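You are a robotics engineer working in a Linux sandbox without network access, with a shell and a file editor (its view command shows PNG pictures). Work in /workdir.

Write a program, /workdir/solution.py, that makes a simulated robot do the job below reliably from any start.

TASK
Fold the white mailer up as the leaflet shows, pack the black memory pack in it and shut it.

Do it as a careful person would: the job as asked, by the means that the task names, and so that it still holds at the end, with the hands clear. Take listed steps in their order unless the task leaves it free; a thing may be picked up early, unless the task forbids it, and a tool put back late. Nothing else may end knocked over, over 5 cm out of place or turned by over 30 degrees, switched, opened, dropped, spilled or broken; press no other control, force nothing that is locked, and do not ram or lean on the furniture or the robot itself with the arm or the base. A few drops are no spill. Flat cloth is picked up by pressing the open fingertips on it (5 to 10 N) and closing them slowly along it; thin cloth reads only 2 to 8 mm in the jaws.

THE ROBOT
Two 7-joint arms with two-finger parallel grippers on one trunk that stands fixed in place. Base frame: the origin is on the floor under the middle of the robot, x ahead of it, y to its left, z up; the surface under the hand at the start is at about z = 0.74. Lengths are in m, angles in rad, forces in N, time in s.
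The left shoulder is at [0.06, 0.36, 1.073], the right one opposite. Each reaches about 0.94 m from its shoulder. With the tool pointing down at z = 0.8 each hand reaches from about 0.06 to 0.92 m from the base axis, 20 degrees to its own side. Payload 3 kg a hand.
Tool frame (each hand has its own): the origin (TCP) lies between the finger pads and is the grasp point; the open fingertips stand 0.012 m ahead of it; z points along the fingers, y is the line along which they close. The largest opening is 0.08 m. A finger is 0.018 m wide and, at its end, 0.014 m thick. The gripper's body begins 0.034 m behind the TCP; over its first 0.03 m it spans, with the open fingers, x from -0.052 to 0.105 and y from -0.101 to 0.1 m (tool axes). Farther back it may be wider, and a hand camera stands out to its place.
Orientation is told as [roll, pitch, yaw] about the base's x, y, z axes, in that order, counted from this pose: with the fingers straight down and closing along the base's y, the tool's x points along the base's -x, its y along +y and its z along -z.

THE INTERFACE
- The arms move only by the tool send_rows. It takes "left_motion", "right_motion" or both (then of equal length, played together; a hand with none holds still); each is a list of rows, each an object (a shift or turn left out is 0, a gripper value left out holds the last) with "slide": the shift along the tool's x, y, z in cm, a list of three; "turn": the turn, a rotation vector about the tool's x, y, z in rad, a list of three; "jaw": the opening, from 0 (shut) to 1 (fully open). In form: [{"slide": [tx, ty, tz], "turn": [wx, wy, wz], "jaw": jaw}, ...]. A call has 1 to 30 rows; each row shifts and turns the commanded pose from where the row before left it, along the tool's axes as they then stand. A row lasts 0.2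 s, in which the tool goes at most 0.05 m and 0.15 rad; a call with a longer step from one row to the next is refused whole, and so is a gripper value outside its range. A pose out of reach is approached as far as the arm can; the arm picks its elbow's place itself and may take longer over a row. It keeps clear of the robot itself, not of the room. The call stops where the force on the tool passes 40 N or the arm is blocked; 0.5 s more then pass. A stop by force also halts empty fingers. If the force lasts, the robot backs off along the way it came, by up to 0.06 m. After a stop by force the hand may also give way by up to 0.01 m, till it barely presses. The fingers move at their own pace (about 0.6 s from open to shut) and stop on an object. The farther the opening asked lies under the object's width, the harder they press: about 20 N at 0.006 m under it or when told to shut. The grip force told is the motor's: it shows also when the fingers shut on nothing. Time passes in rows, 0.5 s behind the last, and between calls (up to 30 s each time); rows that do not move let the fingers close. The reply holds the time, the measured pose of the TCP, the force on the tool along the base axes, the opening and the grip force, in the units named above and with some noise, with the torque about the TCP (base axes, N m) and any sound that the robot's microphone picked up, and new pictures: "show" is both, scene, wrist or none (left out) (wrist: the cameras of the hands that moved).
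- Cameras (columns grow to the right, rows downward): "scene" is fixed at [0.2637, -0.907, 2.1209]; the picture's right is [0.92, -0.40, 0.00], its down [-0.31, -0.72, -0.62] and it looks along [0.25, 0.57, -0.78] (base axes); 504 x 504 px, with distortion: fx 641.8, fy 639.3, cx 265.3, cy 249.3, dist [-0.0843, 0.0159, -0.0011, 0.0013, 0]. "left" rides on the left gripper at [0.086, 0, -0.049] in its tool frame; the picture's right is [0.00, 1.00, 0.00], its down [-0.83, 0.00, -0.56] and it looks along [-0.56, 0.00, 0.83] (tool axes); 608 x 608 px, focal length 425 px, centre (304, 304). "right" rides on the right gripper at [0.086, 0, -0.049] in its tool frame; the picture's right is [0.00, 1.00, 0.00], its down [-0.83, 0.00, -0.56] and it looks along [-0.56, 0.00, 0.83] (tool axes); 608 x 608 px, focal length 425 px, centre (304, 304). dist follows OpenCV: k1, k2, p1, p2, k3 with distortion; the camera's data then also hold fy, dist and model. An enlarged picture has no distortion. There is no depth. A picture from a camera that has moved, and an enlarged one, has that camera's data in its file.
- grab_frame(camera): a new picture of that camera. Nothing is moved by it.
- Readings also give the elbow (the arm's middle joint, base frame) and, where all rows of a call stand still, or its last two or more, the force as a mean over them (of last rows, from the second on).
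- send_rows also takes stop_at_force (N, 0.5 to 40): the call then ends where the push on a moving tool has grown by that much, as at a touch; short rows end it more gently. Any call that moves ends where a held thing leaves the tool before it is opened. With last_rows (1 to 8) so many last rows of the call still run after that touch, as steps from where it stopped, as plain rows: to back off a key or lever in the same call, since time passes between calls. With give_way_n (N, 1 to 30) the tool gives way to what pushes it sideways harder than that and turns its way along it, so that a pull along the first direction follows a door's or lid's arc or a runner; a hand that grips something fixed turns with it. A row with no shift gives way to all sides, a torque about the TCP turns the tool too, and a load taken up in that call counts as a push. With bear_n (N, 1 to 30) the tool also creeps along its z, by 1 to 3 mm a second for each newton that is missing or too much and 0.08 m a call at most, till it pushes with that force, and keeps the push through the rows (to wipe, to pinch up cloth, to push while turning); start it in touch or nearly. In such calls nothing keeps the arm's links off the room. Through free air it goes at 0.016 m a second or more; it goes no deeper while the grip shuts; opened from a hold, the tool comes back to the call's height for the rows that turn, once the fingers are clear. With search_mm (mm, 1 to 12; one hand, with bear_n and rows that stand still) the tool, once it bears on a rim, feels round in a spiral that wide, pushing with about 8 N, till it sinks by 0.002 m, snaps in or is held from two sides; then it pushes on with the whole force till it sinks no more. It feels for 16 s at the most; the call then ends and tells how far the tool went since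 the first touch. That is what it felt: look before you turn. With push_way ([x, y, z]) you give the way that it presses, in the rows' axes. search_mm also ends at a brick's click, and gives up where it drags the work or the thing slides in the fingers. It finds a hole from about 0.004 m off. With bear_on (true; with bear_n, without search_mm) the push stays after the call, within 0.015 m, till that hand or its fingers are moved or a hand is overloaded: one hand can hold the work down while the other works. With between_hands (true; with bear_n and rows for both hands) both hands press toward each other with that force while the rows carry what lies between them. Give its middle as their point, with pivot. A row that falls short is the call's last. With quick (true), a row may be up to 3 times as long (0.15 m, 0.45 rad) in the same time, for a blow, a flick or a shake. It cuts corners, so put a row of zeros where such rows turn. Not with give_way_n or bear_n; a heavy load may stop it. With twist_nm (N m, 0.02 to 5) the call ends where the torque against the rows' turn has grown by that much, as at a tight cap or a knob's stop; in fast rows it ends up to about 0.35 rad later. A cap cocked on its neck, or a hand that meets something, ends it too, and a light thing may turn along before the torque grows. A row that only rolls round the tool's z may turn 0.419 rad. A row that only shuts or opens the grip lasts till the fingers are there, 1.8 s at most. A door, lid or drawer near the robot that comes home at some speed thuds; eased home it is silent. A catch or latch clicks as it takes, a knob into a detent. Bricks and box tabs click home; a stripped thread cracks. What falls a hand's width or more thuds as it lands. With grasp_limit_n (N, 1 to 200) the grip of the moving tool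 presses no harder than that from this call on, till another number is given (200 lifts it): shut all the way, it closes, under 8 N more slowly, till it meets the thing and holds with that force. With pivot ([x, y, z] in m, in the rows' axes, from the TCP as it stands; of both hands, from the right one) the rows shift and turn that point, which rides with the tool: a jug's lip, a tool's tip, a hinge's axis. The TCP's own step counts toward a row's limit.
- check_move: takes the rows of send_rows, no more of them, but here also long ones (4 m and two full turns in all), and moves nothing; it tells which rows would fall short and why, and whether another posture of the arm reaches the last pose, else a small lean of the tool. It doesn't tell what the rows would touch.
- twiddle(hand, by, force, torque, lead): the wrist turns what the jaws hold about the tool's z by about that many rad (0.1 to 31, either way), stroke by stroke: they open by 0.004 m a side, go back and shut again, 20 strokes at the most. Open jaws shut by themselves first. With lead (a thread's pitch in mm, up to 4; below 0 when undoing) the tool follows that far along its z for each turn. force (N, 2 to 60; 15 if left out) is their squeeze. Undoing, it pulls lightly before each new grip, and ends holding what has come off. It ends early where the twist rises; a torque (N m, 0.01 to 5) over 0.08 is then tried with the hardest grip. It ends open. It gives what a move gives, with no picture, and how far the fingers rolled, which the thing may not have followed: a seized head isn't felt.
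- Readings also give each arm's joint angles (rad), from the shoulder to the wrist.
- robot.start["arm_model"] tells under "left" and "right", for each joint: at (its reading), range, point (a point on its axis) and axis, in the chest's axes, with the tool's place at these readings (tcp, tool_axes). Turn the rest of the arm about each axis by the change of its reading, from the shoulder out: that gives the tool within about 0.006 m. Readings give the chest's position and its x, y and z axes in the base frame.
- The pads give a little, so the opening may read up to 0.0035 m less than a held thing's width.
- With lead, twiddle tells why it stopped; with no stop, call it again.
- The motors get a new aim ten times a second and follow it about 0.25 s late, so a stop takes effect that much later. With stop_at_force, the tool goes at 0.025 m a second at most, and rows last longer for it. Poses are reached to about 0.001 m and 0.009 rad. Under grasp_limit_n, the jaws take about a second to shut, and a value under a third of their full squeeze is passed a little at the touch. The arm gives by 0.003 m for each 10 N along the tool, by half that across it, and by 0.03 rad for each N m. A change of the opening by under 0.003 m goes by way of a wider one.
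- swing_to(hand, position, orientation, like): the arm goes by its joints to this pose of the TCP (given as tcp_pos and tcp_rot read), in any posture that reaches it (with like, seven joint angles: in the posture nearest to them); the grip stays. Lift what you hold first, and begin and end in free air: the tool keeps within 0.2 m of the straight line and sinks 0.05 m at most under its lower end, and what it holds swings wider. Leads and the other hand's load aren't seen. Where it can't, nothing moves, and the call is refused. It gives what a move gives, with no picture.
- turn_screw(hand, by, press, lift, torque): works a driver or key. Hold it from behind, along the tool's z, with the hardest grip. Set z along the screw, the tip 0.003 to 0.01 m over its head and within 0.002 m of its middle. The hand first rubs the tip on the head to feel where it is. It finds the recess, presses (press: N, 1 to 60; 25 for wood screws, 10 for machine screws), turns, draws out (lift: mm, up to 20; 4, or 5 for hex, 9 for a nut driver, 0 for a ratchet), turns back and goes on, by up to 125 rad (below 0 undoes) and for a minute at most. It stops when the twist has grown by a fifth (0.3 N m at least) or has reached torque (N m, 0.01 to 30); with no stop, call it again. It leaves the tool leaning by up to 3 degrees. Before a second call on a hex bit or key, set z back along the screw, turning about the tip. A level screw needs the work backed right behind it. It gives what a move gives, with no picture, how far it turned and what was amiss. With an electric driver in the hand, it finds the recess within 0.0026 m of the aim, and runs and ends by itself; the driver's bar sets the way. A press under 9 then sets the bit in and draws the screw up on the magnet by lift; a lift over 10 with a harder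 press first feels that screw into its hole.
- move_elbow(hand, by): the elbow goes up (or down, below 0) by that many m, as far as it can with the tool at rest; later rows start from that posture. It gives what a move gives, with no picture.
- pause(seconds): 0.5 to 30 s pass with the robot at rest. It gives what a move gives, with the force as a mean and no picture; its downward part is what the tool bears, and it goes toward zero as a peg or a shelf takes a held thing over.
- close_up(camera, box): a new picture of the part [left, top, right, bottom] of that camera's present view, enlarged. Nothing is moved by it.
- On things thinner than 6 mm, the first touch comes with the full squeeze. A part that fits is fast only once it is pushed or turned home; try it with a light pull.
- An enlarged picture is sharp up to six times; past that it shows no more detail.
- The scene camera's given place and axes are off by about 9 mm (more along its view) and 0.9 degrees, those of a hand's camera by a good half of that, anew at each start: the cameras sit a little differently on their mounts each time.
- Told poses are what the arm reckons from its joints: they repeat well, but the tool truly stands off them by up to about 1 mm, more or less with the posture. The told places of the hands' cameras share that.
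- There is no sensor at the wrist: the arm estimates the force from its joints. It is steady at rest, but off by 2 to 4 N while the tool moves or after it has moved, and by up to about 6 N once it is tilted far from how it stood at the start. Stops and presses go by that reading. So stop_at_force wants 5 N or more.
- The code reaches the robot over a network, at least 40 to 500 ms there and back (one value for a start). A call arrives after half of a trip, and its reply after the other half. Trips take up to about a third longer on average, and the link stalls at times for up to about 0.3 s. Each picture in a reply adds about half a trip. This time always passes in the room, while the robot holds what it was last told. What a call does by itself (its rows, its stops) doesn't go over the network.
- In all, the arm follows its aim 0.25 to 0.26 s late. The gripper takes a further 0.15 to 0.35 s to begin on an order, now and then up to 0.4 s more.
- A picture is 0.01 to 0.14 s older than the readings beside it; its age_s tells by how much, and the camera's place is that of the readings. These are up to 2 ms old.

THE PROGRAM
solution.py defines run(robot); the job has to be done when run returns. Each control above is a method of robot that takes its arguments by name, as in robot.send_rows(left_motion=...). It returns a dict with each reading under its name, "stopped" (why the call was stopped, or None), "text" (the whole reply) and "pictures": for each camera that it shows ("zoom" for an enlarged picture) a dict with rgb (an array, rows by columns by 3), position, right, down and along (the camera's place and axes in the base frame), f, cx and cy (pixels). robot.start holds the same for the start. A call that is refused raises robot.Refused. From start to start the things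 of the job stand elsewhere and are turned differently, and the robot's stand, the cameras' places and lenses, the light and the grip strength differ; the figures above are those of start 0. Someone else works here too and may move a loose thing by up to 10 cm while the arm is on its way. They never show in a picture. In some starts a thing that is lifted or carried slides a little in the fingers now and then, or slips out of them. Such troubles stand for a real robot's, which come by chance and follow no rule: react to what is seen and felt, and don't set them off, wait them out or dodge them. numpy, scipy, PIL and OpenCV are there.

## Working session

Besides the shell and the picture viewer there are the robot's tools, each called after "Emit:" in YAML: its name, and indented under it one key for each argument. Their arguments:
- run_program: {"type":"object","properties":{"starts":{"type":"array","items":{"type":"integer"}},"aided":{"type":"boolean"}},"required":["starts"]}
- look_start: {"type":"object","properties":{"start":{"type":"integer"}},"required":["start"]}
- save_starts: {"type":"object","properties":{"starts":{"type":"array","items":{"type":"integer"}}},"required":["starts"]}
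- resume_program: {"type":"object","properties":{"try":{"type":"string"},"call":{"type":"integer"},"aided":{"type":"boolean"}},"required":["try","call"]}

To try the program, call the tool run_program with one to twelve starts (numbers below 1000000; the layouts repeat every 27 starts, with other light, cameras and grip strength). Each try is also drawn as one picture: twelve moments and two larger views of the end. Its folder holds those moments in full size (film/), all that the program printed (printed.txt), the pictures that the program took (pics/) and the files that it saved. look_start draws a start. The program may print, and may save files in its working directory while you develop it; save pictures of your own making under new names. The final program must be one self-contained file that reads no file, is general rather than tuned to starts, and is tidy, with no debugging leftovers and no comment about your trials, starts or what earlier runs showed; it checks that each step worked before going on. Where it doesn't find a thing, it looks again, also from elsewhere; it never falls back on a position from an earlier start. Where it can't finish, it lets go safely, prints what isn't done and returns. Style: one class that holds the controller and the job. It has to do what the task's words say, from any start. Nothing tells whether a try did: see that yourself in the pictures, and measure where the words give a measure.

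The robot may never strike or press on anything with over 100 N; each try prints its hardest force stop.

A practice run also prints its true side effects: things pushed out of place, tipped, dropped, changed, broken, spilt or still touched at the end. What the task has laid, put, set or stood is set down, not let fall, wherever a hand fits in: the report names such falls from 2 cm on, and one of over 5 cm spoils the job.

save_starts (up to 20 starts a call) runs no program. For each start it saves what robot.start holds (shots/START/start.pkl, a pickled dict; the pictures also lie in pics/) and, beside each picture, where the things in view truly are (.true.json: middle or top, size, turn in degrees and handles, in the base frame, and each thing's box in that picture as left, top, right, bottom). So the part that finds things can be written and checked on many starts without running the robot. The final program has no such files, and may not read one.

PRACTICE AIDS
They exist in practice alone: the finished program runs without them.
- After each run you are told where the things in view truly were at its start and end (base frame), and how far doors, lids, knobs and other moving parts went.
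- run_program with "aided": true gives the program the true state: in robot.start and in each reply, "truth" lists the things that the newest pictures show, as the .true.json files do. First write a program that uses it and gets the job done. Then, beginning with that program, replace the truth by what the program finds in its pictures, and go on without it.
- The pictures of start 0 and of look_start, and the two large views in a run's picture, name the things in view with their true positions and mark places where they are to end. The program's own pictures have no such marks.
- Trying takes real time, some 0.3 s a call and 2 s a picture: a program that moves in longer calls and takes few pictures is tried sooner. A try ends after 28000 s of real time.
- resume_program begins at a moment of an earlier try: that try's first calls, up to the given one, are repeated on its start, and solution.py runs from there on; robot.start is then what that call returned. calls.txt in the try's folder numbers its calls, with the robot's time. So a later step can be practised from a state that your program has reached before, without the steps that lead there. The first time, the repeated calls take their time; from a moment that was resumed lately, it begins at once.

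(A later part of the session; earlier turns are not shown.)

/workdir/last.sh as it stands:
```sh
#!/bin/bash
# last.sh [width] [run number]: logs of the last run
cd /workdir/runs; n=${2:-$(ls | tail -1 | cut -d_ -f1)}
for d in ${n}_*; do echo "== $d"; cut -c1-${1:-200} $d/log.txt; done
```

```bash
cd /workdir; ./last.sh 220
```

```text
== 038_start0
[29] cal True [0.67, 0.65, 0.68, 0.67, 0.65, 0.63, 0.67, 0.67] [-0.5 -1.2  0. ] err [-0.3 -0.4 -0.2] tilt 0 | 
site [559. -65.] edge 474.0 lid 689.0
   [33] pack [607.1 264.5  12.5] err [ 0.1  0.5 -0.5]
   confirm 0.50 n77 [ 0.  -1.3 -0.1]
[48] 84s  [570.  -37.3 176. ] [0.55] clicks 0 err [-1.  -1.3  0. ] tilt 0 | 
   confirm 0.28 n41 [-1.3 -0.1  0.5]
[63] 113s  [559.2 -63.7 192. ] [0.56] clicks 0 err [-0.8 -0.7 -0. ] tilt 0 | 
[83] cal True [0.54, 0.6, 0.52, 0.52, 0.5, 0.54, 0.45, 0.53] [-0.8 -1.3  0. ] err [-1.2 -0.4  0.1] tilt 0 | 
   confirm 0.61 n39 [ 0.9  0.2 -0.3]
[112] 210s Raising the front wall [559.4 -66.5 192. ] [0.44, 0.55, 0.55] clicks 0 err [-1.6 -0.5  0. ] tilt 0 | front 1/0
   confirm 0.61 n38 [ 2.6 -1.4 -0.2]
   [125] raise_front_wall:779 stopped in row 3 (right hand): the force on the tool passed its limit at 40 N (the readings are from after the stop); the commanded pose is now the measured one
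Raising the front wall: a move fell short: stopped in row 3 (right hand): the force on the tool passed its limit at 40 N (the readings are from after the stop); the commanded pose is now the measured one.
[137] 255s Raising the front wall [560.6 -68.6 191.9] [0.54, 0.54] clicks 0 err [-1.4 -0.6 -0.1] tilt 0 | front 2/1
   confirm 0.62 n39 [ 1.7 -0.6 -0.1]
   [151] raise_front_wall:780 stopped in row 6 (right hand): the force on the tool passed its limit at 40 N (the readings are from after the stop); the commanded pose is now the measured one
Raising the front wall: a move fell short: stopped in row 6 (right hand): the force on the tool passed its limit at 40 N (the readings are from after the stop); the commanded pose is now the measured one.
[163] 300s Raising the front wall [560.8 -70.6 192.2] [0.54, 0.54] clicks 0 err [-1.2 -0.6  0.2] tilt 0 | front 1/0
The job is not done: Raising the front wall did not work.
== 038_start22
[29] cal True [0.7, 0.73, 0.67, 0.7, 0.71, 0.77, 0.64, 0.7] [-0.1  0.2  0. ] err [ 0.2  2.  -0.2] tilt 0 | 
site [ 550. -161.] edge 374.0 lid 695.0
   [33] pack [534.9  49.6 151.1] err [-0.1  1.6  0.1]
   [36] pack [533.5  49.3 151.1] err [-1.5  1.3  0.1]
   [42] set_pack_down:601 stopped in row 6 (left hand): the force on the tool changed by as much as was asked; the commanded pose now lies on the row's line, as far along as the tool got
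   [48] pack [621.  170.5 180. ] err [-2.   2.5  1. ]
[60] 100s  [ 574.2 -210.2 -149.6] [0.17, 0.59] clicks 0 err [ 0.2  1.8 -0.6] tilt 0 | 
   confirm 0.46 n76 [-0.2 -2.4  0.6]
[75] 134s  [ 550.5 -160.4 -167.9] [0.62] clicks 0 err [-1.5  1.6  0.1] tilt 0 | 
[95] cal True [0.76, 0.77, 0.77, 0.76, 0.72, 0.75, 0.75, 0.67] [0.3 0.5 0. ] err [-1.3  1.7  0.2] tilt 0 | 
   confirm 0.93 n64 [-0.3 -2.8 -1.1]
   [110] raise_front_wall:781 stopped in row 3 (right hand): the force on the tool passed its limit at 40 N (the readings are from after the stop); the commanded pose is now the measured one
Raising the front wall: a move fell short: stopped in row 3 (right hand): the force on the tool passed its limit at 40 N (the readings are from after the stop); the commanded pose is now the measured one.
[122] 221s Raising the front wall [ 551.3 -162.8 -168. ] [0.65, 0.65] clicks 0 err [-1.7  1.2  0. ] tilt 0 | front 1/1
   confirm 0.94 n64 [-0.2 -2.3 -1. ]
   [137] raise_front_wall:781 stopped in row 2 (right hand): the force on the tool passed its limit at 40 N (the readings are from after the stop); the commanded pose is now the measured one
Raising the front wall: a move fell short: stopped in row 2 (right hand): the force on the tool passed its limit at 40 N (the readings are from after the stop); the commanded pose is now the measured one.
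[149] 267s Raising the front wall [ 552.2 -164.2 -168. ] [0.66, 0.66] clicks 0 err [-1.8  1.8 -0. ] tilt 0 | front 0/0
   confirm 0.94 n64 [ 0.1 -2.3 -1. ]
[178] 322s Raising the front wall [ 553.  -166.9 -168.1] [0.48, 0.64, 0.65] clicks 0 err [-1.   1.1 -0.1] tilt 0 | front -0/0
The job is not done: Raising the front wall did not work.
== 038_start26
[29] cal True [0.81, 0.85, 0.79, 0.79, 0.83, 0.87, 0.79, 0.85] [-0.8  0.7  0. ] err [-0.3  0.6  0.4] tilt 0 | 
site [ 550. -213.] edge 426.0 lid 513.0
   [33] pack [562.8 139.1  50.4] err [-0.2  0.1  0.4]
   confirm 0.52 n80 [ 0.  -0.5 -0.2]
[48] 97s  [ 550.8 -212.6 -167.8] [0.66] clicks 0 err [-0.2  0.4  0.2] tilt 0 | 
[68] cal True [0.66, 0.7, 0.64, 0.65, 0.63, 0.66, 0.62, 0.62] [-0.9  0.3  0. ] err [-0.5  0.5  0.2] tilt 0 | 
   confirm 0.72 n48 [ 0.9 -3.   0.3]
[97] 210s Raising the front wall [ 552.1 -217.2 -168.2] [0.54, 0.67, 0.67] clicks 0 err [ 0.1 -0.2 -0.2] tilt 0 | front 0/0
   confirm 0.69 n46 [ 1.5 -4.2  0.2]
   [106] raise_front_wall:775 stopped in row 2 (right hand): the force on the tool passed its limit at 40 N (the readings are from after the stop); the commanded pose is now the measured one
Raising the front wall: a move fell short: stopped in row 2 (right hand): the force on the tool passed its limit at 40 N (the readings are from after the stop); the commanded pose is now the measured one.
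[118] 253s Raising the front wall [ 553.9 -217.7 -168.2] [0.66, 0.66] clicks 0 err [-0.1  0.3 -0.2] tilt 0 | front 1/0
   confirm 0.71 n47 [ 0.2 -5.7  0.3]
   [130] raise_front_wall:778 stopped in row 8 (right hand): the force on the tool passed its limit at 40 N (the readings are from after the stop); the commanded pose is now the measured one
Raising the front wall: a move fell short: stopped in row 8 (right hand): the force on the tool passed its limit at 40 N (the readings are from after the stop); the commanded pose is now the measured one.
[142] 304s Raising the front wall [ 555.5 -219.6 -169.1] [0.66, 0.66] clicks 0 err [-0.5 -0.6 -0.1] tilt 0 | front 1/0
The job is not done: Raising the front wall did not work.
== 038_start4
[29] cal True [0.83, 0.83, 0.87, 0.79, 0.75, 0.78, 0.83, 0.62] [1.3 0.1 0. ] err [ 0.  -0.4 -0.4] tilt 0 | 
site [550. -65.] edge 326.0 lid 501.0
   [33] pack [558.7 238.  173.7] err [-0.3 -0.  -0.3]
   [36] pack [558.4 238.  173.7] err [-0.6 -0.  -0.3]
   [42] set_pack_down:601 stopped in row 6 (left hand): the force on the tool changed by as much as was asked; the commanded pose now lies on the row's line, as far along as the tool got
   [48] pack [620.5 264.5 180. ] err [-0.5 -0.5  0. ]
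   confirm 0.61 n130 [ 0.6 -0.7  0.4]
   [53] turn_blank:675 stopped in row 5 (right hand): the force on the tool passed its limit at 40 N (the readings are from after the stop); the commanded pose is now the measured one
Turning the blank: a move fell short: stopped in row 5 (right hand): the force on the tool passed its limit at 40 N (the readings are from after the stop); the commanded pose is now the measured one.
[90] cal True [0.81, 0.8, 0.86, 0.77, 0.75, 0.77, 0.84, 0.63] [1.5 0.3 0. ] err [-0.1 -0.3 -0.4] tilt 0 | 
   confirm 0.64 n136 [ 0.7 -0.7  0.3]
   [97] turn_blank:677 stopped in row 3 (left hand): the force on the tool passed its limit at 40 N (the readings are from after the stop); the commanded pose is now the measured one
Turning the blank: a move fell short: stopped in row 3 (left hand): the force on the tool passed its limit at 40 N (the readings are from after the stop); the commanded pose is now the measured one.
[134] cal True [0.8, 0.76, 0.86, 0.78, 0.76, 0.77, 0.85, 0.64] [1.5 0.4 0. ] err [ 0.5 -0.1 -0.4] tilt 0 | 
   confirm 0.63 n131 [ 0.3 -0.7  0.3]
   [142] turn_blank:678 stopped in row 26 (left hand): the force on the tool passed its limit at 40 N (the readings are from after the stop); the commanded pose is now the measured one
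Turning the blank: a move fell short: stopped in row 26 (left hand): the force on the tool passed its limit at 40 N (the readings are from after the stop); the commanded pose is now the measured one.
[179] cal True [0.77, 0.79, 0.81, 0.69, 0.71, 0.73, 0.75, 0.64] [1.6 0.3 0. ] err [ 0.1 -0.3  0.2] tilt 0 | 
   confirm 0.61 n97 [0.2 0.7 0.3]
   [188] turn_blank:678 stopped in row 6 (left hand): the force on the tool passed its limit at 40 N (the readings are from after the stop); the commanded pose is now the measured one
Turning the blank: a move fell short: stopped in row 6 (left hand): the force on the tool passed its limit at 40 N (the readings are from after the stop); the commanded pose is now the measured one.
[225] cal True [0.8, 0.85, 0.81, 0.76, 0.71, 0.74, 0.74, 0.65] [1.7 0.  0. ] err [ 0.4 -0.4  0.3] tilt 0 | 
   confirm 0.68 n109 [ 0.4 -0.1  0.1]
   [234] turn_blank:678 stopped in row 5 (left hand): the force on the tool passed its limit at 40 N (the readings are from after the stop); the commanded pose is now the measured one
Turning the blank: a move fell short: stopped in row 5 (left hand): the force on the tool passed its limit at 40 N (the readings are from after the stop); the commanded pose is now the measured one.
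[271] cal True [0.78, 0.82, 0.78, 0.76, 0.7, 0.73, 0.75, 0.62] [1.5 0.4 0. ] err [ 0.3 -0.5  0.4] tilt 0 | 
   confirm 0.74 n119 [0.4 0.2 0.2]
   [280] turn_blank:678 stopped in row 17 (left hand): the force on the tool passed its limit at 40 N (the readings are from after the stop); the commanded pose is now the measured one
Turning the blank: a move fell short: stopped in row 17 (left hand): the force on the tool passed its limit at 40 N (the readings are from after the stop); the commanded pose is now the measured one.
[317] cal True [0.81, 0.85, 0.82, 0.76, 0.72, 0.78, 0.74, 0.64] [1.7 0.2 0. ] err [ 0.1 -0.6  0.2] tilt 0 | 
   confirm 0.73 n117 [ 0.2 -0.1  0.2]
   [324] turn_blank:677 stopped in row 3 (right hand): the force on the tool passed its limit at 40 N (the readings are from after the stop); the commanded pose is now the measured one
Turning the blank: a move fell short: stopped in row 3 (right hand): the force on the tool passed its limit at 40 N (the readings are from after the stop); the commanded pose is now the measured one.
[361] cal True [0.81, 0.86, 0.84, 0.73, 0.74, 0.8, 0.77, 0.67] [ 1.3 -0.1  0. ] err [ 0.3 -0.8 -0.3] tilt 0 | 
   confirm 0.67 n107 [0.3 0.1 0. ]
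[376] 653s  [ 550.2  -65.8 -168.3] [0.83] clicks 0 err [ 0.2 -0.8 -0.3] tilt 0 | 
[396] cal True [0.77, 0.77, 0.81, 0.73, 0.68, 0.71, 0.7, 0.62] [ 1.2 -0.1  0. ] err [ 0.1 -0.9 -0.1] tilt 0 | 
   confirm 0.92 n60 [ 3.6 -2.   0.2]
   [409] raise_front_wall:779 stopped in row 3 (right hand): the force on the tool passed its limit at 40 N (the readings are from after the stop); the commanded pose is now the measured one
Raising the front wall: a move fell short: stopped in row 3 (right hand): the force on the tool passed its limit at 40 N (the readings are from after the stop); the commanded pose is now the measured one.
[421] 737s Raising the front wall [ 551.4  -69.2 -168.4] [0.84, 0.84] clicks 0 err [ 0.4 -0.2  0.6] tilt 0 | front 1/1
   confirm 0.92 n60 [ 3.2 -2.4  0.1]
[450] 793s Raising the front wall [ 552.6  -71.2 -168.8] [0.66, 0.62, 0.62] clicks 0 err [ 0.6 -0.2  0.2] tilt 0 | front 88/85 fe+ 0/-7 fe- 0/-7
[461] 814s Turning the mailer [ 499.7  -61.6 -135. ] [0.62] clicks 0 err [0.7 0.4 0. ] tilt 0 | front 88/85 fe+ 0/-7 fe- 0/-7
   confirm 0.31 n67 [-0.9  0.8 -0.1]
   [478] raise_back_wall:814 right hand out of reach, approached as far as the arm can: row 5 (row 5: the arm would meet the other arm; short by 0.015 m and 0.0 rad)
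Raising the back wall: a move fell short: out of reach.
[490] 872s Raising the back wall [ 422.6   47.8 -149.8] [0.04, 0.03, 0.47, 0.15] clicks 0 err [-6.4 10.8  0.2] tilt 40 | front 88/84 back 1/39 lid -1/0 tuck 2/1 fe+ 0/-7 fe- 0/-7
   confirm 0.09 n18 [ 2.8  6.5 -1.9]
Raising the back wall: the mailer is not where it was.
[515] 936s Raising the back wall [ 422.6   47.8 -149.8] [0.36, 0.37, 0.36, 0.04, 0.39, 0.23, 0.39, 0.04, 0.34, 0.05, 0.34, 0.06] clicks 0 err [-5.4 10.8  0.2] tilt 39 | front 88/84 back 1/39 lid -1/0 tuck 2/1 fe+ 0/-7 fe
The job is not done: the mailer was lost from sight.
```

```bash
cd /workdir; wc -l src/*.py; cat src/0head.py src/1ctl.py
```

```text
  113 src/0head.py
  141 src/1ctl.py
  216 src/2see.py
  249 src/3place.py
  269 src/4fold.py
   87 src/5job.py
 1075 total
"""Fold the white mailer up, pack the black memory pack in it and shut it.

Lengths are in mm and angles in degrees. The mailer's frame has its origin under the middle of the
bottom panel, u along the long side, v toward the lid and z up. One hand works (A) while the other
holds (B). The steps are written for a right-hand worker; with side = -1 they run mirrored.
"""
import cv2
import numpy as np
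from scipy.spatial.transform import Rotation

TABLE = 740.0
CARD = 3.0
TIP = 12.1
CORNER = 8.7
CAMERA = (86, 0, -49)
FINGERS_DOWN = np.diag([-1.0, 1.0, -1.0])
PACK_HEIGHT = 26.0
CELL = 4.0
HANDS = ('left', 'right')
YAW_FRONT, YAW_BACK, YAW_SIDES, YAW_LID = -168, -135, -90, -180
CORNER_PAIRS = (((146.3, 54), (-146.3, -54)), ((146.3, -54), (-146.3, 54)),
                ((146.3, -54), (-82.5, 213)), ((-146.3, -54), (82.5, 213)))


def sin(a):
    return np.sin(np.radians(a))


def cos(a):
    return np.cos(np.radians(a))


def wrap(a, period=360):
    return (a + period / 2) % period - period / 2


def heading(v):
    return np.degrees(np.arctan2(v[1], v[0]))


def turned(vector):
    """Rotation matrix of a rotation vector in degrees."""
    return cv2.Rodrigues(np.radians(np.array(vector, float)))[0]


def frame(point, rotation):
    pose = np.eye(4)
    pose[:3, :3], pose[:3, 3] = rotation, point
    return pose


def shifted(pose, x=0, y=0, z=0):
    return frame((x, y, z), np.eye(3)) @ pose


def on_table(x, y, yaw):
    return frame((x, y, TABLE), turned((0, 0, yaw)))


def carried(pose, points):
    return np.asarray(points, float) @ pose[:3, :3].T + pose[:3, 3]


def hand(point, camera, lean_u=0, lean_v=0, at=(0, 0, TIP)):
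    """Tool pose with its point `at` on `point`, its camera side toward the heading `camera`
    and its top leaning toward +u and +v."""
    rotation = turned((-lean_v, lean_u, 0)) @ turned((0, 0, camera - 180)) @ FINGERS_DOWN
    return frame(np.array(point, float) - rotation @ np.array(at, float), rotation)


def tips(first, second, lean=0):
    """Tool pose with one corner of each fingertip on a point, leaning toward the camera side."""
    first, second = np.array(first, float), np.array(second, float)
    y = (second - first) / np.linalg.norm(second - first)
    z = y * y[2] - (0, 0, 1)
    z /= np.linalg.norm(z)
    rotation = np.c_[np.cross(y, z), y, z] @ turned((0, -lean, 0))
    return frame((first + second) / 2 - rotation @ (-CORNER, 0, TIP), rotation)


def die_cut():
    """The flat mailer: panel -> (parent, point on its crease, way out from the crease, outline).
    Panels at +u are marked +, those at -u are marked -."""
    def rectangle(u0, u1, v0, v1):
        return np.array([(u0, v0), (u1, v0), (u1, v1), (u0, v1)], float)

    ear = np.array([(90, 59.5), (139, 59.5), (142.7, 63.5), (142.7, 92), (117.5, 106), (90, 107.7)])
    wing = np.array([(82, 112.5), (89, 113.2), (96.2, 117), (104.5, 124.2), (111.8, 133.2), (116.8, 141),
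                     (126, 158.2), (126, 197.5), (82.8, 213)])
    tuck = np.array([(77.2, 219.2)] + [(56.2 + 21 * cos(a), 245 + 21 * sin(a)) for a in range(0, 91, 18)])
    inner = np.array([(153.2, -54), (205, -51), (205, 51), (153.2, 54)])
    panels = {
        'bottom': (None, None, None, rectangle(-93.2, 93.2, -56.5, 56.5)),
        'front': ('bottom', (0, -56.5), (0, -1), rectangle(-90.5, 90.5, -109.5, -56.5)),
        'back': ('bottom', (0, 56.5), (0, 1), rectangle(-90.5, 90.5, 56.5, 109.6)),
        'lid': ('back', (0, 109.6), (0, 1), rectangle(-82.5, 82.5, 109.6, 219.2)),
        'tuck': ('lid', (0, 219.2), (0, 1), np.r_[tuck, tuck[::-1] * (-1, 1)])}
    for mark, s in (('+', 1), ('-', -1)):
        for name, parent, u, outline in (
                ('front ear', 'front', 90, ear * (1, -1)),
                ('back ear', 'back', 90, ear),
                ('outer', 'bottom', 93.2, rectangle(93.2, 146.3, -58.2, 58.2)),
                ('top', 'outer+', 146.3, rectangle(146.3, 153.2, -54, 54)),
                ('inner', 'top+', 153.2, inner),
                ('wing', 'lid', 82, wing)):
            panels[name + mark] = (parent.replace('+', mark), (s * u, 0), (s, 0), outline * (s, 1))
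    return panels


PANELS = die_cut()


class MailerJob:
    """The two-arm controller, the seeing and the job."""

    def __init__(self, robot):
        self.robot = robot
        self.read = dict(robot.start)
        self.mounts = {name: np.zeros(6) for name in HANDS}
        self.offsets = {name: np.zeros(3) for name in HANDS}
        self.aims = {name: self.measured(name) for name in HANDS}
        self.place = np.zeros(3)
        self.folds = dict.fromkeys(PANELS, 0.0)
        self.site = None
        self.table_edge = None
        self.lid_room = None
        self.side = 1
        self.clicks = 0

    # ------------------------------------------------------------------ moving, in the base frame

    def measured(self, name):
        rotation = Rotation.from_euler('xyz', self.read[name + '_tcp_rot']).as_matrix() @ FINGERS_DOWN
        return frame(np.array(self.read[name + '_tcp_pos']) * 1000 + self.offsets[name], rotation)

    def opening(self, name):
        return self.read[name + '_opening'] * 1000

    def call(self, control, **arguments):
        try:
            reply = getattr(self.robot, control)(**arguments)
        except self.robot.Refused as refusal:
            raise RuntimeError(f'a move was refused: {refusal}') from None
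        self.read.update(reply)
        self.clicks += sum(line.count('click') for line in reply['text'].split('\n') if 'heard' in line)
        return reply

    def wait(self, seconds):
        self.call('pause', seconds=seconds)

    def follow(self, paths, jaws=None, step=40, turn=7, **options):
        """Lead the hands through their poses together, by rows of at most `step` mm and `turn` degrees.
        Tells whether they got there: a touch asked for, or losing what the jaws hold, ends it early."""
        length = max(map(len, paths.values()))
        rows, reached = {name: [] for name in paths}, {name: [self.aims[name]] for name in paths}
        for i in range(length):
            legs = {}
            for name, path in paths.items():
                start, end = reached[name][-1], path[min(i, len(path) - 1)]
                legs[name] = (start, end[:3, 3] - start[:3, 3],
                              Rotation.from_matrix(start[:3, :3].T @ end[:3, :3]).as_rotvec(degrees=True))
            count = int(np.ceil(max(max(np.linalg.norm(slide) / step, np.linalg.norm(twist) / turn, 1) - 1e-6
                                    for _, slide, twist in legs.values())))
            for name, (start, slide, twist) in legs.items():
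                for share in np.arange(1, count + 1) / count:
                    row = {'slide': (slide @ reached[name][-1][:3, :3] / count / 10).tolist(),
                           'turn': np.radians(twist / count).tolist()}
                    if jaws and jaws.get(name) is not None:
                        row['jaw'] = float(jaws[name]) / 80
                    rows[name].append(row)
                    reached[name].append(frame(start[:3, 3] + slide * share, start[:3, :3] @ turned(twist * share)))
        total = len(next(iter(rows.values())))
        for first in range(0, total, 30):
            reply = self.call('send_rows', **{name + '_motion': rows[name][first:first + 30] for name in rows}, **options)
            stopped, short = reply['stopped'], 'out of reach' in reply['text']
            for name in rows:
                self.aims[name] = self.measured(name) if stopped or short else reached[name][min(first + 30, total)]
            if short or (stopped and 'stop_at_force' not in options and 'left the tool' not in stopped):
                raise RuntimeError(f'a move fell short: {stopped or "out of reach"}')
            if stopped:
                return False
        return True

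    @staticmethod
    def lean_and_roll(name, pose):
        """Place, lean and roll of a pose. The roll is counted so that it never passes the wrist's stop."""
        top = -pose[:3, 2]
        axis = np.cross((0, 0, 1), top)
        lean = axis / max(np.linalg.norm(axis), 1e-9) * np.degrees(np.arccos(np.clip(top[2], -1, 1)))
        mirror = 1 if name == 'right' else -1
        stop = heading((pose[0, 3] - 60, mirror * pose[1, 3] + 360)) + 45
        roll = mirror * heading(turned(-lean) @ pose[:3, 0])
        return np.r_[pose[:3, 3], lean, mirror * ((roll - stop) % 360 + stop)]

    def swing(self, paths, jaws=None):
        """Travel through free air, rolling the wrists round their free side."""
        length = max(map(len, paths.values()))
        stations = {name: np.array([self.lean_and_roll(name, pose)
                                    for pose in [self.aims[name], *path, *[path[-1]] * (length - len(path))]])
                    for name, path in paths.items()}
        dense = {name: [] for name in paths}
        for i in range(length):
            legs = [path[i + 1] - path[i] for path in stations.values()]
            count = int(np.ceil(max(max(np.linalg.norm(leg[:3]) / 45, np.linalg.norm(leg[3:]) / 7.5, 1) for leg in legs)))
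            for name, path in stations.items():
                dense[name] += [frame(q[:3], turned(q[3:6]) @ turned((0, 0, q[6] - 180)) @ FINGERS_DOWN)
                                for q in np.linspace(path[i], path[i + 1], count + 1)[1:]]
        return self.follow(dense, jaws, step=48, turn=8.4)

    def raised(self, name, height):
        pose = self.aims[name]
        return shifted(pose, z=max(0, TABLE + height - pose[2, 3]))

    def standby(self, name):
        """Where a hand waits, well to its own side of the work."""
        middle = self.place[1] if self.site is None else self.site[1]
        if name == 'left':
            return hand((470, middle + 360, TABLE + 260), 160)
        return hand((470, max(middle - 330, -560), TABLE + 260), 200)

    # ------------------------------------------------------------------ moving, in the mailer's frame

    def hand_of(self, role):
        return 'right' if (role == 'A') == (self.side > 0) else 'left'

    def in_room(self, pose):
        return on_table(*self.place) @ np.diag([self.side, 1, 1, 1.0]) @ pose @ np.diag([1, self.side, 1, 1.0])

    def aim(self, role):
        pose = np.linalg.inv(on_table(*self.place)) @ self.aims[self.hand_of(role)]
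        return np.diag([self.side, 1, 1, 1.0]) @ pose @ np.diag([1, self.side, 1, 1.0])

    def force(self, role):
        return np.array(self.read[self.hand_of(role) + '_force']) @ on_table(*self.place)[:3, :3] * (self.side, 1, 1)

    def go(self, role, *poses, jaw=None, **options):
        name = self.hand_of(role)
        return self.follow({name: [self.in_room(pose) for pose in poses]}, {name: jaw}, **options)

    def travel(self, role, *poses, jaw=None):
        name = self.hand_of(role)
        return self.swing({name: [self.in_room(pose) for pose in poses]}, {name: jaw})

    def grip(self, role, jaw, rows=4):
        return self.go(role, *[self.aim(role)] * rows, jaw=jaw)

    def press(self, role, pose, newtons):
        """Come down on a touching pose and bear on it with no sideways load."""
        self.go(role, shifted(pose, z=3), step=20)
        free = self.force(role)
        self.go(role, shifted(pose, z=-0.29 * newtons), step=2)
        for _ in range(2):
            x, y, z = self.force(role) - free
            self.go(role, shifted(self.aim(role), x / 5, y / 5, (z - newtons) / 2.6), step=2)
```

```bash
cd /workdir; cat src/3place.py src/5job.py
```

```text
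    # ------------------------------------------------------------------ finding things

    def overview(self):
        """Views of the near and the far half of the table from both hands."""
        self.swing({name: [self.raised(name, 260)] for name in HANDS}, dict.fromkeys(HANDS, 80))
        views = []
        for x, tilt in ((520, 8), (740, 28)):
            self.swing({name: [self.viewpoint((x, y, TABLE), 180, tilt, 450)] for name, y in zip(HANDS, (150, -230))})
            views += self.look(*HANDS)
        return views

    def calibrate(self):
        """Find from views all round the flat blank where it lies and how each camera sits on its hand.
        What the left arm then tells differently from the right one is kept as its offset."""
        middle = carried(on_table(*self.place), (0, 78, 0))
        results = {}
        for name, other, stations, target in (
                ('right', 'left', ((190, 30), (270, 22), (350, 5)), middle),
                ('left', 'right', ((150, 22), (90, 30), (20, 5)), (min(middle[0], 590), max(middle[1], -190), TABLE))):
            views = []
            self.swing({other: [self.raised(other, 260), self.standby(other)]}, {other: 80})
            for azimuth, tilt in stations:
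                self.swing({name: [self.raised(name, 260), self.viewpoint(target, azimuth, tilt, 370)]}, {name: 80})
                views += self.look(name)
            results[name] = result = self.fit(views, self.place, calibrate=True, reaches=(24, 16, 10, 6, 4, 3, 3))
            self.mounts = result['mounts']
            if min(self.fit([view], result['place'], reaches=(3,))['share'] for view in views) < 0.25:
                return False
        self.place = results['right']['place']
        offset = np.r_[(self.place - results['left']['place'])[:2], 0]
        if np.linalg.norm(offset) > 6:
            return False
        self.offsets['left'] += offset
        self.aims['left'] = shifted(self.aims['left'], *offset)
        return True

    def survey(self):
        """Find the flat blank and choose where to work on it."""
        for _ in range(4):
            views = self.overview()
            place = self.find_blank(views)
            if place is not None:
                self.place = self.fit(views, place)['place']
                if self.calibrate():
                    if self.site is None:
                        self.choose_site(views)
                    return
        raise RuntimeError('the flat mailer was not found')

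    def choose_site(self, views):
        """The work site: clear of the table's right end and of what stands at the back, with the bottom
        panel well on the table."""
        maps = [self.from_above(view) for view in views]
        x, y = np.moveaxis(maps[0][0], 2, 0)
        wood = cv2.morphologyEx(np.any([m[2] for m in maps], axis=0).astype(np.uint8), cv2.MORPH_OPEN, np.ones((3, 3)))
        count, labels, stats, _ = cv2.connectedComponentsWithStats(wood)
        table = np.isin(labels, [label for label in range(1, count) if stats[label, cv2.CC_STAT_AREA] > 800])
        self.table_edge = x[table.sum(axis=1) > 20, 0].min()
        middle = y[0, table.sum(axis=0) > 15].min() + 255
        white = np.any([m[3] for m in maps], axis=0) & (wood == 0)
        count, labels, stats, _ = cv2.connectedComponentsWithStats(
            cv2.morphologyEx(white.astype(np.uint8), cv2.MORPH_OPEN, np.ones((3, 3))))
        standing = np.isin(labels, [label for label in range(1, count) if stats[label, cv2.CC_STAT_AREA] > 300])
        u, v, _ = np.moveaxis(carried(np.linalg.inv(on_table(*self.place)), np.dstack([x, y, x * 0])), 2, 0)
        standing &= ~((np.abs(u) < 220) & (np.abs(v - 78) < 200) & ((np.abs(u) < 155) | (np.abs(v) < 70)))
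        standing &= (x > self.table_edge + 350) & (np.abs(y - middle - 10) < 240)
        self.site = np.array([max(min(550, x[standing].min(initial=1000) - 255), self.table_edge + 85), middle])
        self.lid_room = max(x[standing & (y < middle - 140)].min(initial=1000) - 305, self.table_edge + 85)

    def inspect(self, states=({},), free=()):
        """Look at the mailer from both sides; take its place and the likeliest of these states of its folds."""
        for azimuth, tilt in ((105, 38), (135, 38), (80, 45)):
            target = (min(self.place[0], 570), max(self.place[1], -215), TABLE + 40)
            self.swing({name: [self.raised(name, 250), self.viewpoint(target, sign * azimuth, tilt, 380)]
                        for name, sign in zip(HANDS, (1, -1))}, dict.fromkeys(HANDS, 80))
            views = self.look(*HANDS)
            for lost in (False, True):
                results = [self.fit(views, self.search(views, folds) if lost else self.place, folds, free) for folds in states]
                best = max(results, key=lambda result: result['share'])
                if best['share'] > 0.4:
                    self.place, self.folds = best['place'], best['folds']
                    return views
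        raise RuntimeError('the mailer was lost from sight')

    def confirm_place(self, *roles):
        """A last look from the hovering hands: has the mailer been moved meanwhile?"""
        result = self.fit(self.look(*map(self.hand_of, roles)), self.place, reaches=(12, 8, 6))
        if result['share'] < 0.15 or np.linalg.norm((result['place'] - self.place)[:2]) > 6:
            raise RuntimeError('the mailer is not where it was')

    def locate_pack(self):
        for x, y, azimuth in ((560, 280, 160), (460, 250, 180), (700, 220, 180), (560, 120, 110), (560, 400, 180)):
            self.swing({'right': [self.raised('right', 250), self.standby('right')]})
            target = (max(x, self.table_edge + 100), self.site[1] + y, TABLE)
            self.swing({'left': [self.raised('left', 250), self.viewpoint(target, azimuth, 12, 380)]}, {'left': 80})
            pack = self.find_pack(self.look('left'))
            if pack is not None:
                return pack
        raise RuntimeError('the memory pack was not found')

    # ------------------------------------------------------------------ the pack

    def holds_pack(self):
        return 46 < self.opening('left') < 57

    def pick_pack(self, pack):
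        """The left hand takes the pack across its width, toward the end on the camera's side."""
        def over(height):
            camera = wrap(pack[2] - 165, 180) + 165
            return hand((pack[0] + 14 * cos(camera), pack[1] + 14 * sin(camera), TABLE + height), camera)

        for _ in range(4):
            self.swing({'left': [self.raised('left', 170), over(170), over(75)]}, {'left': 80})
            seen = self.find_pack(self.look('left'))
            if seen is None:
                seen = self.locate_pack()
            moved, pack = np.linalg.norm((seen - pack)[:2]) > 12 or abs(wrap(seen[2] - pack[2], 180)) > 12, seen
            if not moved:
                self.swing({'left': [over(45)]}, {'left': 70})
                if self.follow({'left': [over(13)]}, step=5, stop_at_force=9):
                    self.follow({'left': [over(13)] * 5}, {'left': 0})
                    if self.holds_pack():
                        return
                self.follow({'left': [self.aims['left']] * 3 + [self.raised('left', 60)]}, {'left': 76}, step=20)
        raise RuntimeError('the memory pack could not be picked up')

    def set_pack_down(self, pose):
        """Lower the pack till it stands, with the tool near this pose, and let go."""
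        self.follow({'left': [shifted(pose, z=8)]}, step=20)
        self.follow({'left': [shifted(pose, z=-8)]}, step=2, stop_at_force=6)
        self.follow({'left': [self.aims['left']] * 4}, {'left': 68})
        self.follow({'left': [shifted(self.aims['left'], z=60)]}, step=25)

    def park_pack(self):
        """Set the pack aside if it lies where the mailer and the hands need room."""
        spot = self.site + (70, 330)
        for _ in range(4):
            pack = self.locate_pack()
            if pack[1] - max(26, 44 * abs(sin(pack[2])) + 26 * abs(cos(pack[2]))) > spot[1] - 36:
                return
            self.pick_pack(pack)
            down = hand((spot[0] - 14, spot[1], TABLE + 13), 180)
            if self.swing({'left': [self.raised('left', 42), shifted(down, z=17)]}) and self.holds_pack():
                self.set_pack_down(down)
        raise RuntimeError('the memory pack could not be set aside')

    def put_pack_in(self):
        def over(height, v=-10):
            return hand((0, v, height), -90)

        self.pick_pack(self.locate_pack())
        name = self.hand_of('A')
        if (self.swing({name: [self.raised(name, 90)]})
                and self.travel('A', shifted(over(80), 170, -25), over(80, -25), over(76)) and self.holds_pack()):
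            self.set_pack_down(self.in_room(over(13 + CARD)))
            self.go('A', over(130, -30), step=25)

    # ------------------------------------------------------------------ turning the flat blank

    def cage_plan(self, goal):
        """The way of the blank toward the goal, as far as the hands can take it side by side,
        and the inside corner of its outline for each of them."""
        turn = wrap(goal[2] - self.place[2])
        share = np.linspace(0, 1, 41)[:, None]
        yaws = self.place[2] + turn * share
        to_middle = 78 * np.c_[-sin(yaws), cos(yaws)]
        middles = goal[:2] + to_middle[-1] * np.clip(1 - abs(turn) * (1 - share) / 40, 0, 1)
        middles += (self.place[:2] + to_middle[0] - middles[0]) * np.clip(1 - share * max(1, abs(turn) / 35), 0, 1)
        places = np.c_[middles - to_middle, yaws]
        options = []
        for pair in CORNER_PAIRS + tuple(pair[::-1] for pair in CORNER_PAIRS):
            left, right = (np.array([carried(on_table(*place), (*np.multiply(corner, 1.08), 0))[:2] for place in places])
                           for corner in pair)
            margin = np.min([780 - np.linalg.norm(left - (60, 360), axis=1), 780 - np.linalg.norm(right - (60, -360), axis=1),
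                             (left - right)[:, 1] - 180, left[:, 0] - 320, right[:, 0] - 320,
                             85 - np.abs(yaws[:, 0] - yaws[0])], axis=0)
            count = int(np.cumprod(margin >= 0).sum())
            if count > 2:
                options.append((count, margin[:count].min(), pair))
        if not options:
            return None, None
        count, _, pair = max(options)
        return places[:count], dict(zip(HANDS, pair))

    def turn_blank(self, places, corners):
        """Cage the blank between two shut fingertips and slide it through these places."""
        nearest = {name: min(carried(on_table(*place), (*corners[name], 0))[0] for place in places) for name in HANDS}
        quarters = {name: round(wrap(outward * (165 if nearest[name] > 430 else 95) - places[:, 2].mean()) / 90)
                    for name, outward in zip(HANDS, (1, -1))}

        def fingers(stations, gap, z):
            paths = {}
            for name, (u, v) in corners.items():
                half = np.add((11.5, CORNER) if quarters[name] % 2 else (CORNER, 11.5), gap)
                pose = hand((u + np.sign(u) * half[0], v + np.sign(v) * half[1], z), 90 * quarters[name])
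                overhang = nearest[name] < self.table_edge + 15
                paths[name] = [shifted(on_table(*place) @ pose, z=0.7 * overhang) for place in stations]
            return paths

        self.side = 1
        self.swing({name: [self.raised(name, 220), shifted(path[0], z=110), path[0]]
                    for name, path in fingers(places[:1], 9, 70).items()}, dict.fromkeys(HANDS, 80))
        self.confirm_place('A', 'B')
        self.follow(fingers(places[:1], 9, 12), dict.fromkeys(HANDS, 0), step=12)
        self.follow(fingers(places[:1], 9, 0.8), step=4)
        self.follow(fingers(places[:1], 0.7, 0.8), step=3)
        self.follow(fingers(places, 0.7, 0.8), step=12, turn=4)
        self.place = places[-1]
        self.follow(fingers(places[-1:], 5, 2), step=3)
        self.follow(fingers(places[-1:], 5, 60), step=25)

    def drag_blank(self, goal):
        """Where no cage is in reach: drag the blank a little way under the nearer hand's fingertips."""
        self.side = 1 if self.place[1] < 0 else -1
        way = goal[:2] - self.place[:2]
        way *= min(1, 90 / max(np.linalg.norm(way), 1))
        touch = np.linalg.inv(on_table(*self.place)) @ hand((*self.place[:2], TABLE + CARD), 180)
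        touch = np.diag([self.side, 1, 1, 1.0]) @ touch @ np.diag([1, self.side, 1, 1.0])
        self.swing({self.hand_of('B'): [self.raised(self.hand_of('B'), 250), self.standby(self.hand_of('B'))]})
        self.travel('A', shifted(touch, z=120), shifted(touch, z=30), jaw=80)
        self.press('A', touch, 8)
        name = self.hand_of('A')
        self.follow({name: [shifted(self.aims[name], *way)]}, step=3)
        self.follow({name: [self.raised(name, 60)]}, step=20)

    def is_at(self, goal):
        return np.linalg.norm(self.place[:2] - goal[:2]) < 20 and abs(wrap(self.place[2] - goal[2])) < 5

    def lay_out(self):
        """Bring the flat blank to the work site, with the lid to the right."""
        goal = np.r_[self.site, YAW_FRONT]
        for attempt in range(9):
            if self.is_at(goal) and attempt and not self.calibrate():
                self.survey()
            if self.is_at(goal):
                return
            try:
                places, corners = self.cage_plan(goal)
                if corners:
                    self.turn_blank(places, corners)
                else:
                    self.drag_blank(goal)
                self.inspect()
            except RuntimeError as trouble:
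                print(f'Turning the blank: {trouble}.')
                self.let_go()
                self.survey()
        raise RuntimeError('the flat mailer could not be brought to the work site')

    # ------------------------------------------------------------------ the job

    def let_go(self):
        """Open the hands and draw them back and up, gently."""
        for name in HANDS:
            self.aims[name] = self.measured(name)
            if self.aims[name][2, 3] < TABLE + 230:
                try:
                    if name == 'left' and self.holds_pack() and self.read['left_finger_force'] > 5:
                        self.follow({name: [shifted(self.aims[name], z=TABLE + 20 - self.aims[name][2, 3])]},
                                    step=4, stop_at_force=6)
                    self.follow({name: [self.aims[name]] * 3}, {name: min(80, self.opening(name) + 24)})
                    back = shifted(self.aims[name], *-55 * self.aims[name][:3, 2])
                    self.follow({name: [back]}, step=5, stop_at_force=25)
                    self.follow({name: [shifted(self.aims[name], 0, 60 if name == 'left' else -60, 40)]}, step=15)
                    self.swing({name: [self.raised(name, 250), self.standby(name)]}, {name: 80})
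                except RuntimeError as trouble:
                    print(f'Drawing the {name} hand back: {trouble}.')

    def achieve(self, what, side, action, done, states=(), free=()):
        """Do a step, look at the result and repeat the step if it did not work."""
        for _ in range(3):
            self.side, self.clicks, before = side, 0, dict(self.folds)
            try:
                action()
            except RuntimeError as trouble:
                print(f'{what}: {trouble}.')
                self.let_go()
            if done(self.inspect([{}, *states] + [before] * (before != self.folds), free)):
                return
        raise RuntimeError(f'{what} did not work')

    def bring_to(self, yaw):
        goal = np.r_[self.site, yaw]
        if yaw == YAW_BACK:
            goal[0] = min(goal[0], self.lid_room)
        if yaw == YAW_LID:
            goal[0] = max(goal[0], self.table_edge + 105)
        if not self.is_at(goal):
            self.achieve('Turning the mailer', 1, lambda: self.slide_to(goal), lambda _: self.is_at(goal))

    def pack_is_in(self, views):
        self.swing({'right': [self.standby('right')]})
        self.swing({'left': [self.viewpoint((*self.place[:2], TABLE), 150, 22, 340)]})
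        pack = self.find_pack(self.look('left'), CARD)
        return pack is not None and np.linalg.norm(pack[:2] - self.place[:2]) < 45

    def work(self):
        self.survey()
        self.park_pack()
        self.lay_out()
        self.achieve('Raising the front wall', -1, self.raise_front_wall,
                     lambda _: self.folds['front'] > 72, [{'front': 45}], ['front'])
        self.bring_to(YAW_BACK)
        self.achieve('Raising the back wall', 1, self.raise_back_wall,
                     lambda _: self.folds['back'] > 72, [{'back': 45}], ['front', 'back', 'lid', 'tuck'])
        self.bring_to(YAW_SIDES)
        for side, mark in ((1, '+'), (-1, '-')):
            ears = ['front ear' + mark, 'back ear' + mark]
            self.achieve('Folding the ears in', side, self.fold_ears,
                         lambda _: min(self.folds[ear] for ear in ears) > 60,
                         [{ear: 0} for ear in ears], ['front', 'back', *ears])
        for side, mark in ((-1, '-'), (1, '+')):
            wall = ['outer' + mark, 'top' + mark, 'inner' + mark]
            self.achieve('Building a side wall', side, self.build_side_wall,
                         lambda _: self.folds[wall[0]] > 82 and self.folds[wall[1]] > 60,
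                         [dict(zip(wall, angles)) for angles in ((42, 0, 0), (50, 50, 45))], ['front', 'back', wall[0]])
        self.achieve('Putting the pack in', -1, self.put_pack_in, self.pack_is_in)
        for side, wing in ((1, 'wing+'), (-1, 'wing-')):
            self.achieve('Folding a wing in', side, self.fold_wing, lambda _: self.folds[wing] > 75,
                         [{wing: 50}], ['lid', 'tuck', wing])
        self.bring_to(YAW_LID)
        self.achieve('Shutting the lid', -1, self.close_up, lambda _: self.folds['lid'] > 85,
                     [{'lid': 55, 'tuck': 55}], ['lid'])

    def run(self):
        try:
            self.work()
            print('The mailer is folded, packed and shut.')
        except RuntimeError as trouble:
            print(f'The job is not done: {trouble}.')
        self.let_go()


def run(robot):
    MailerJob(robot).run()
```

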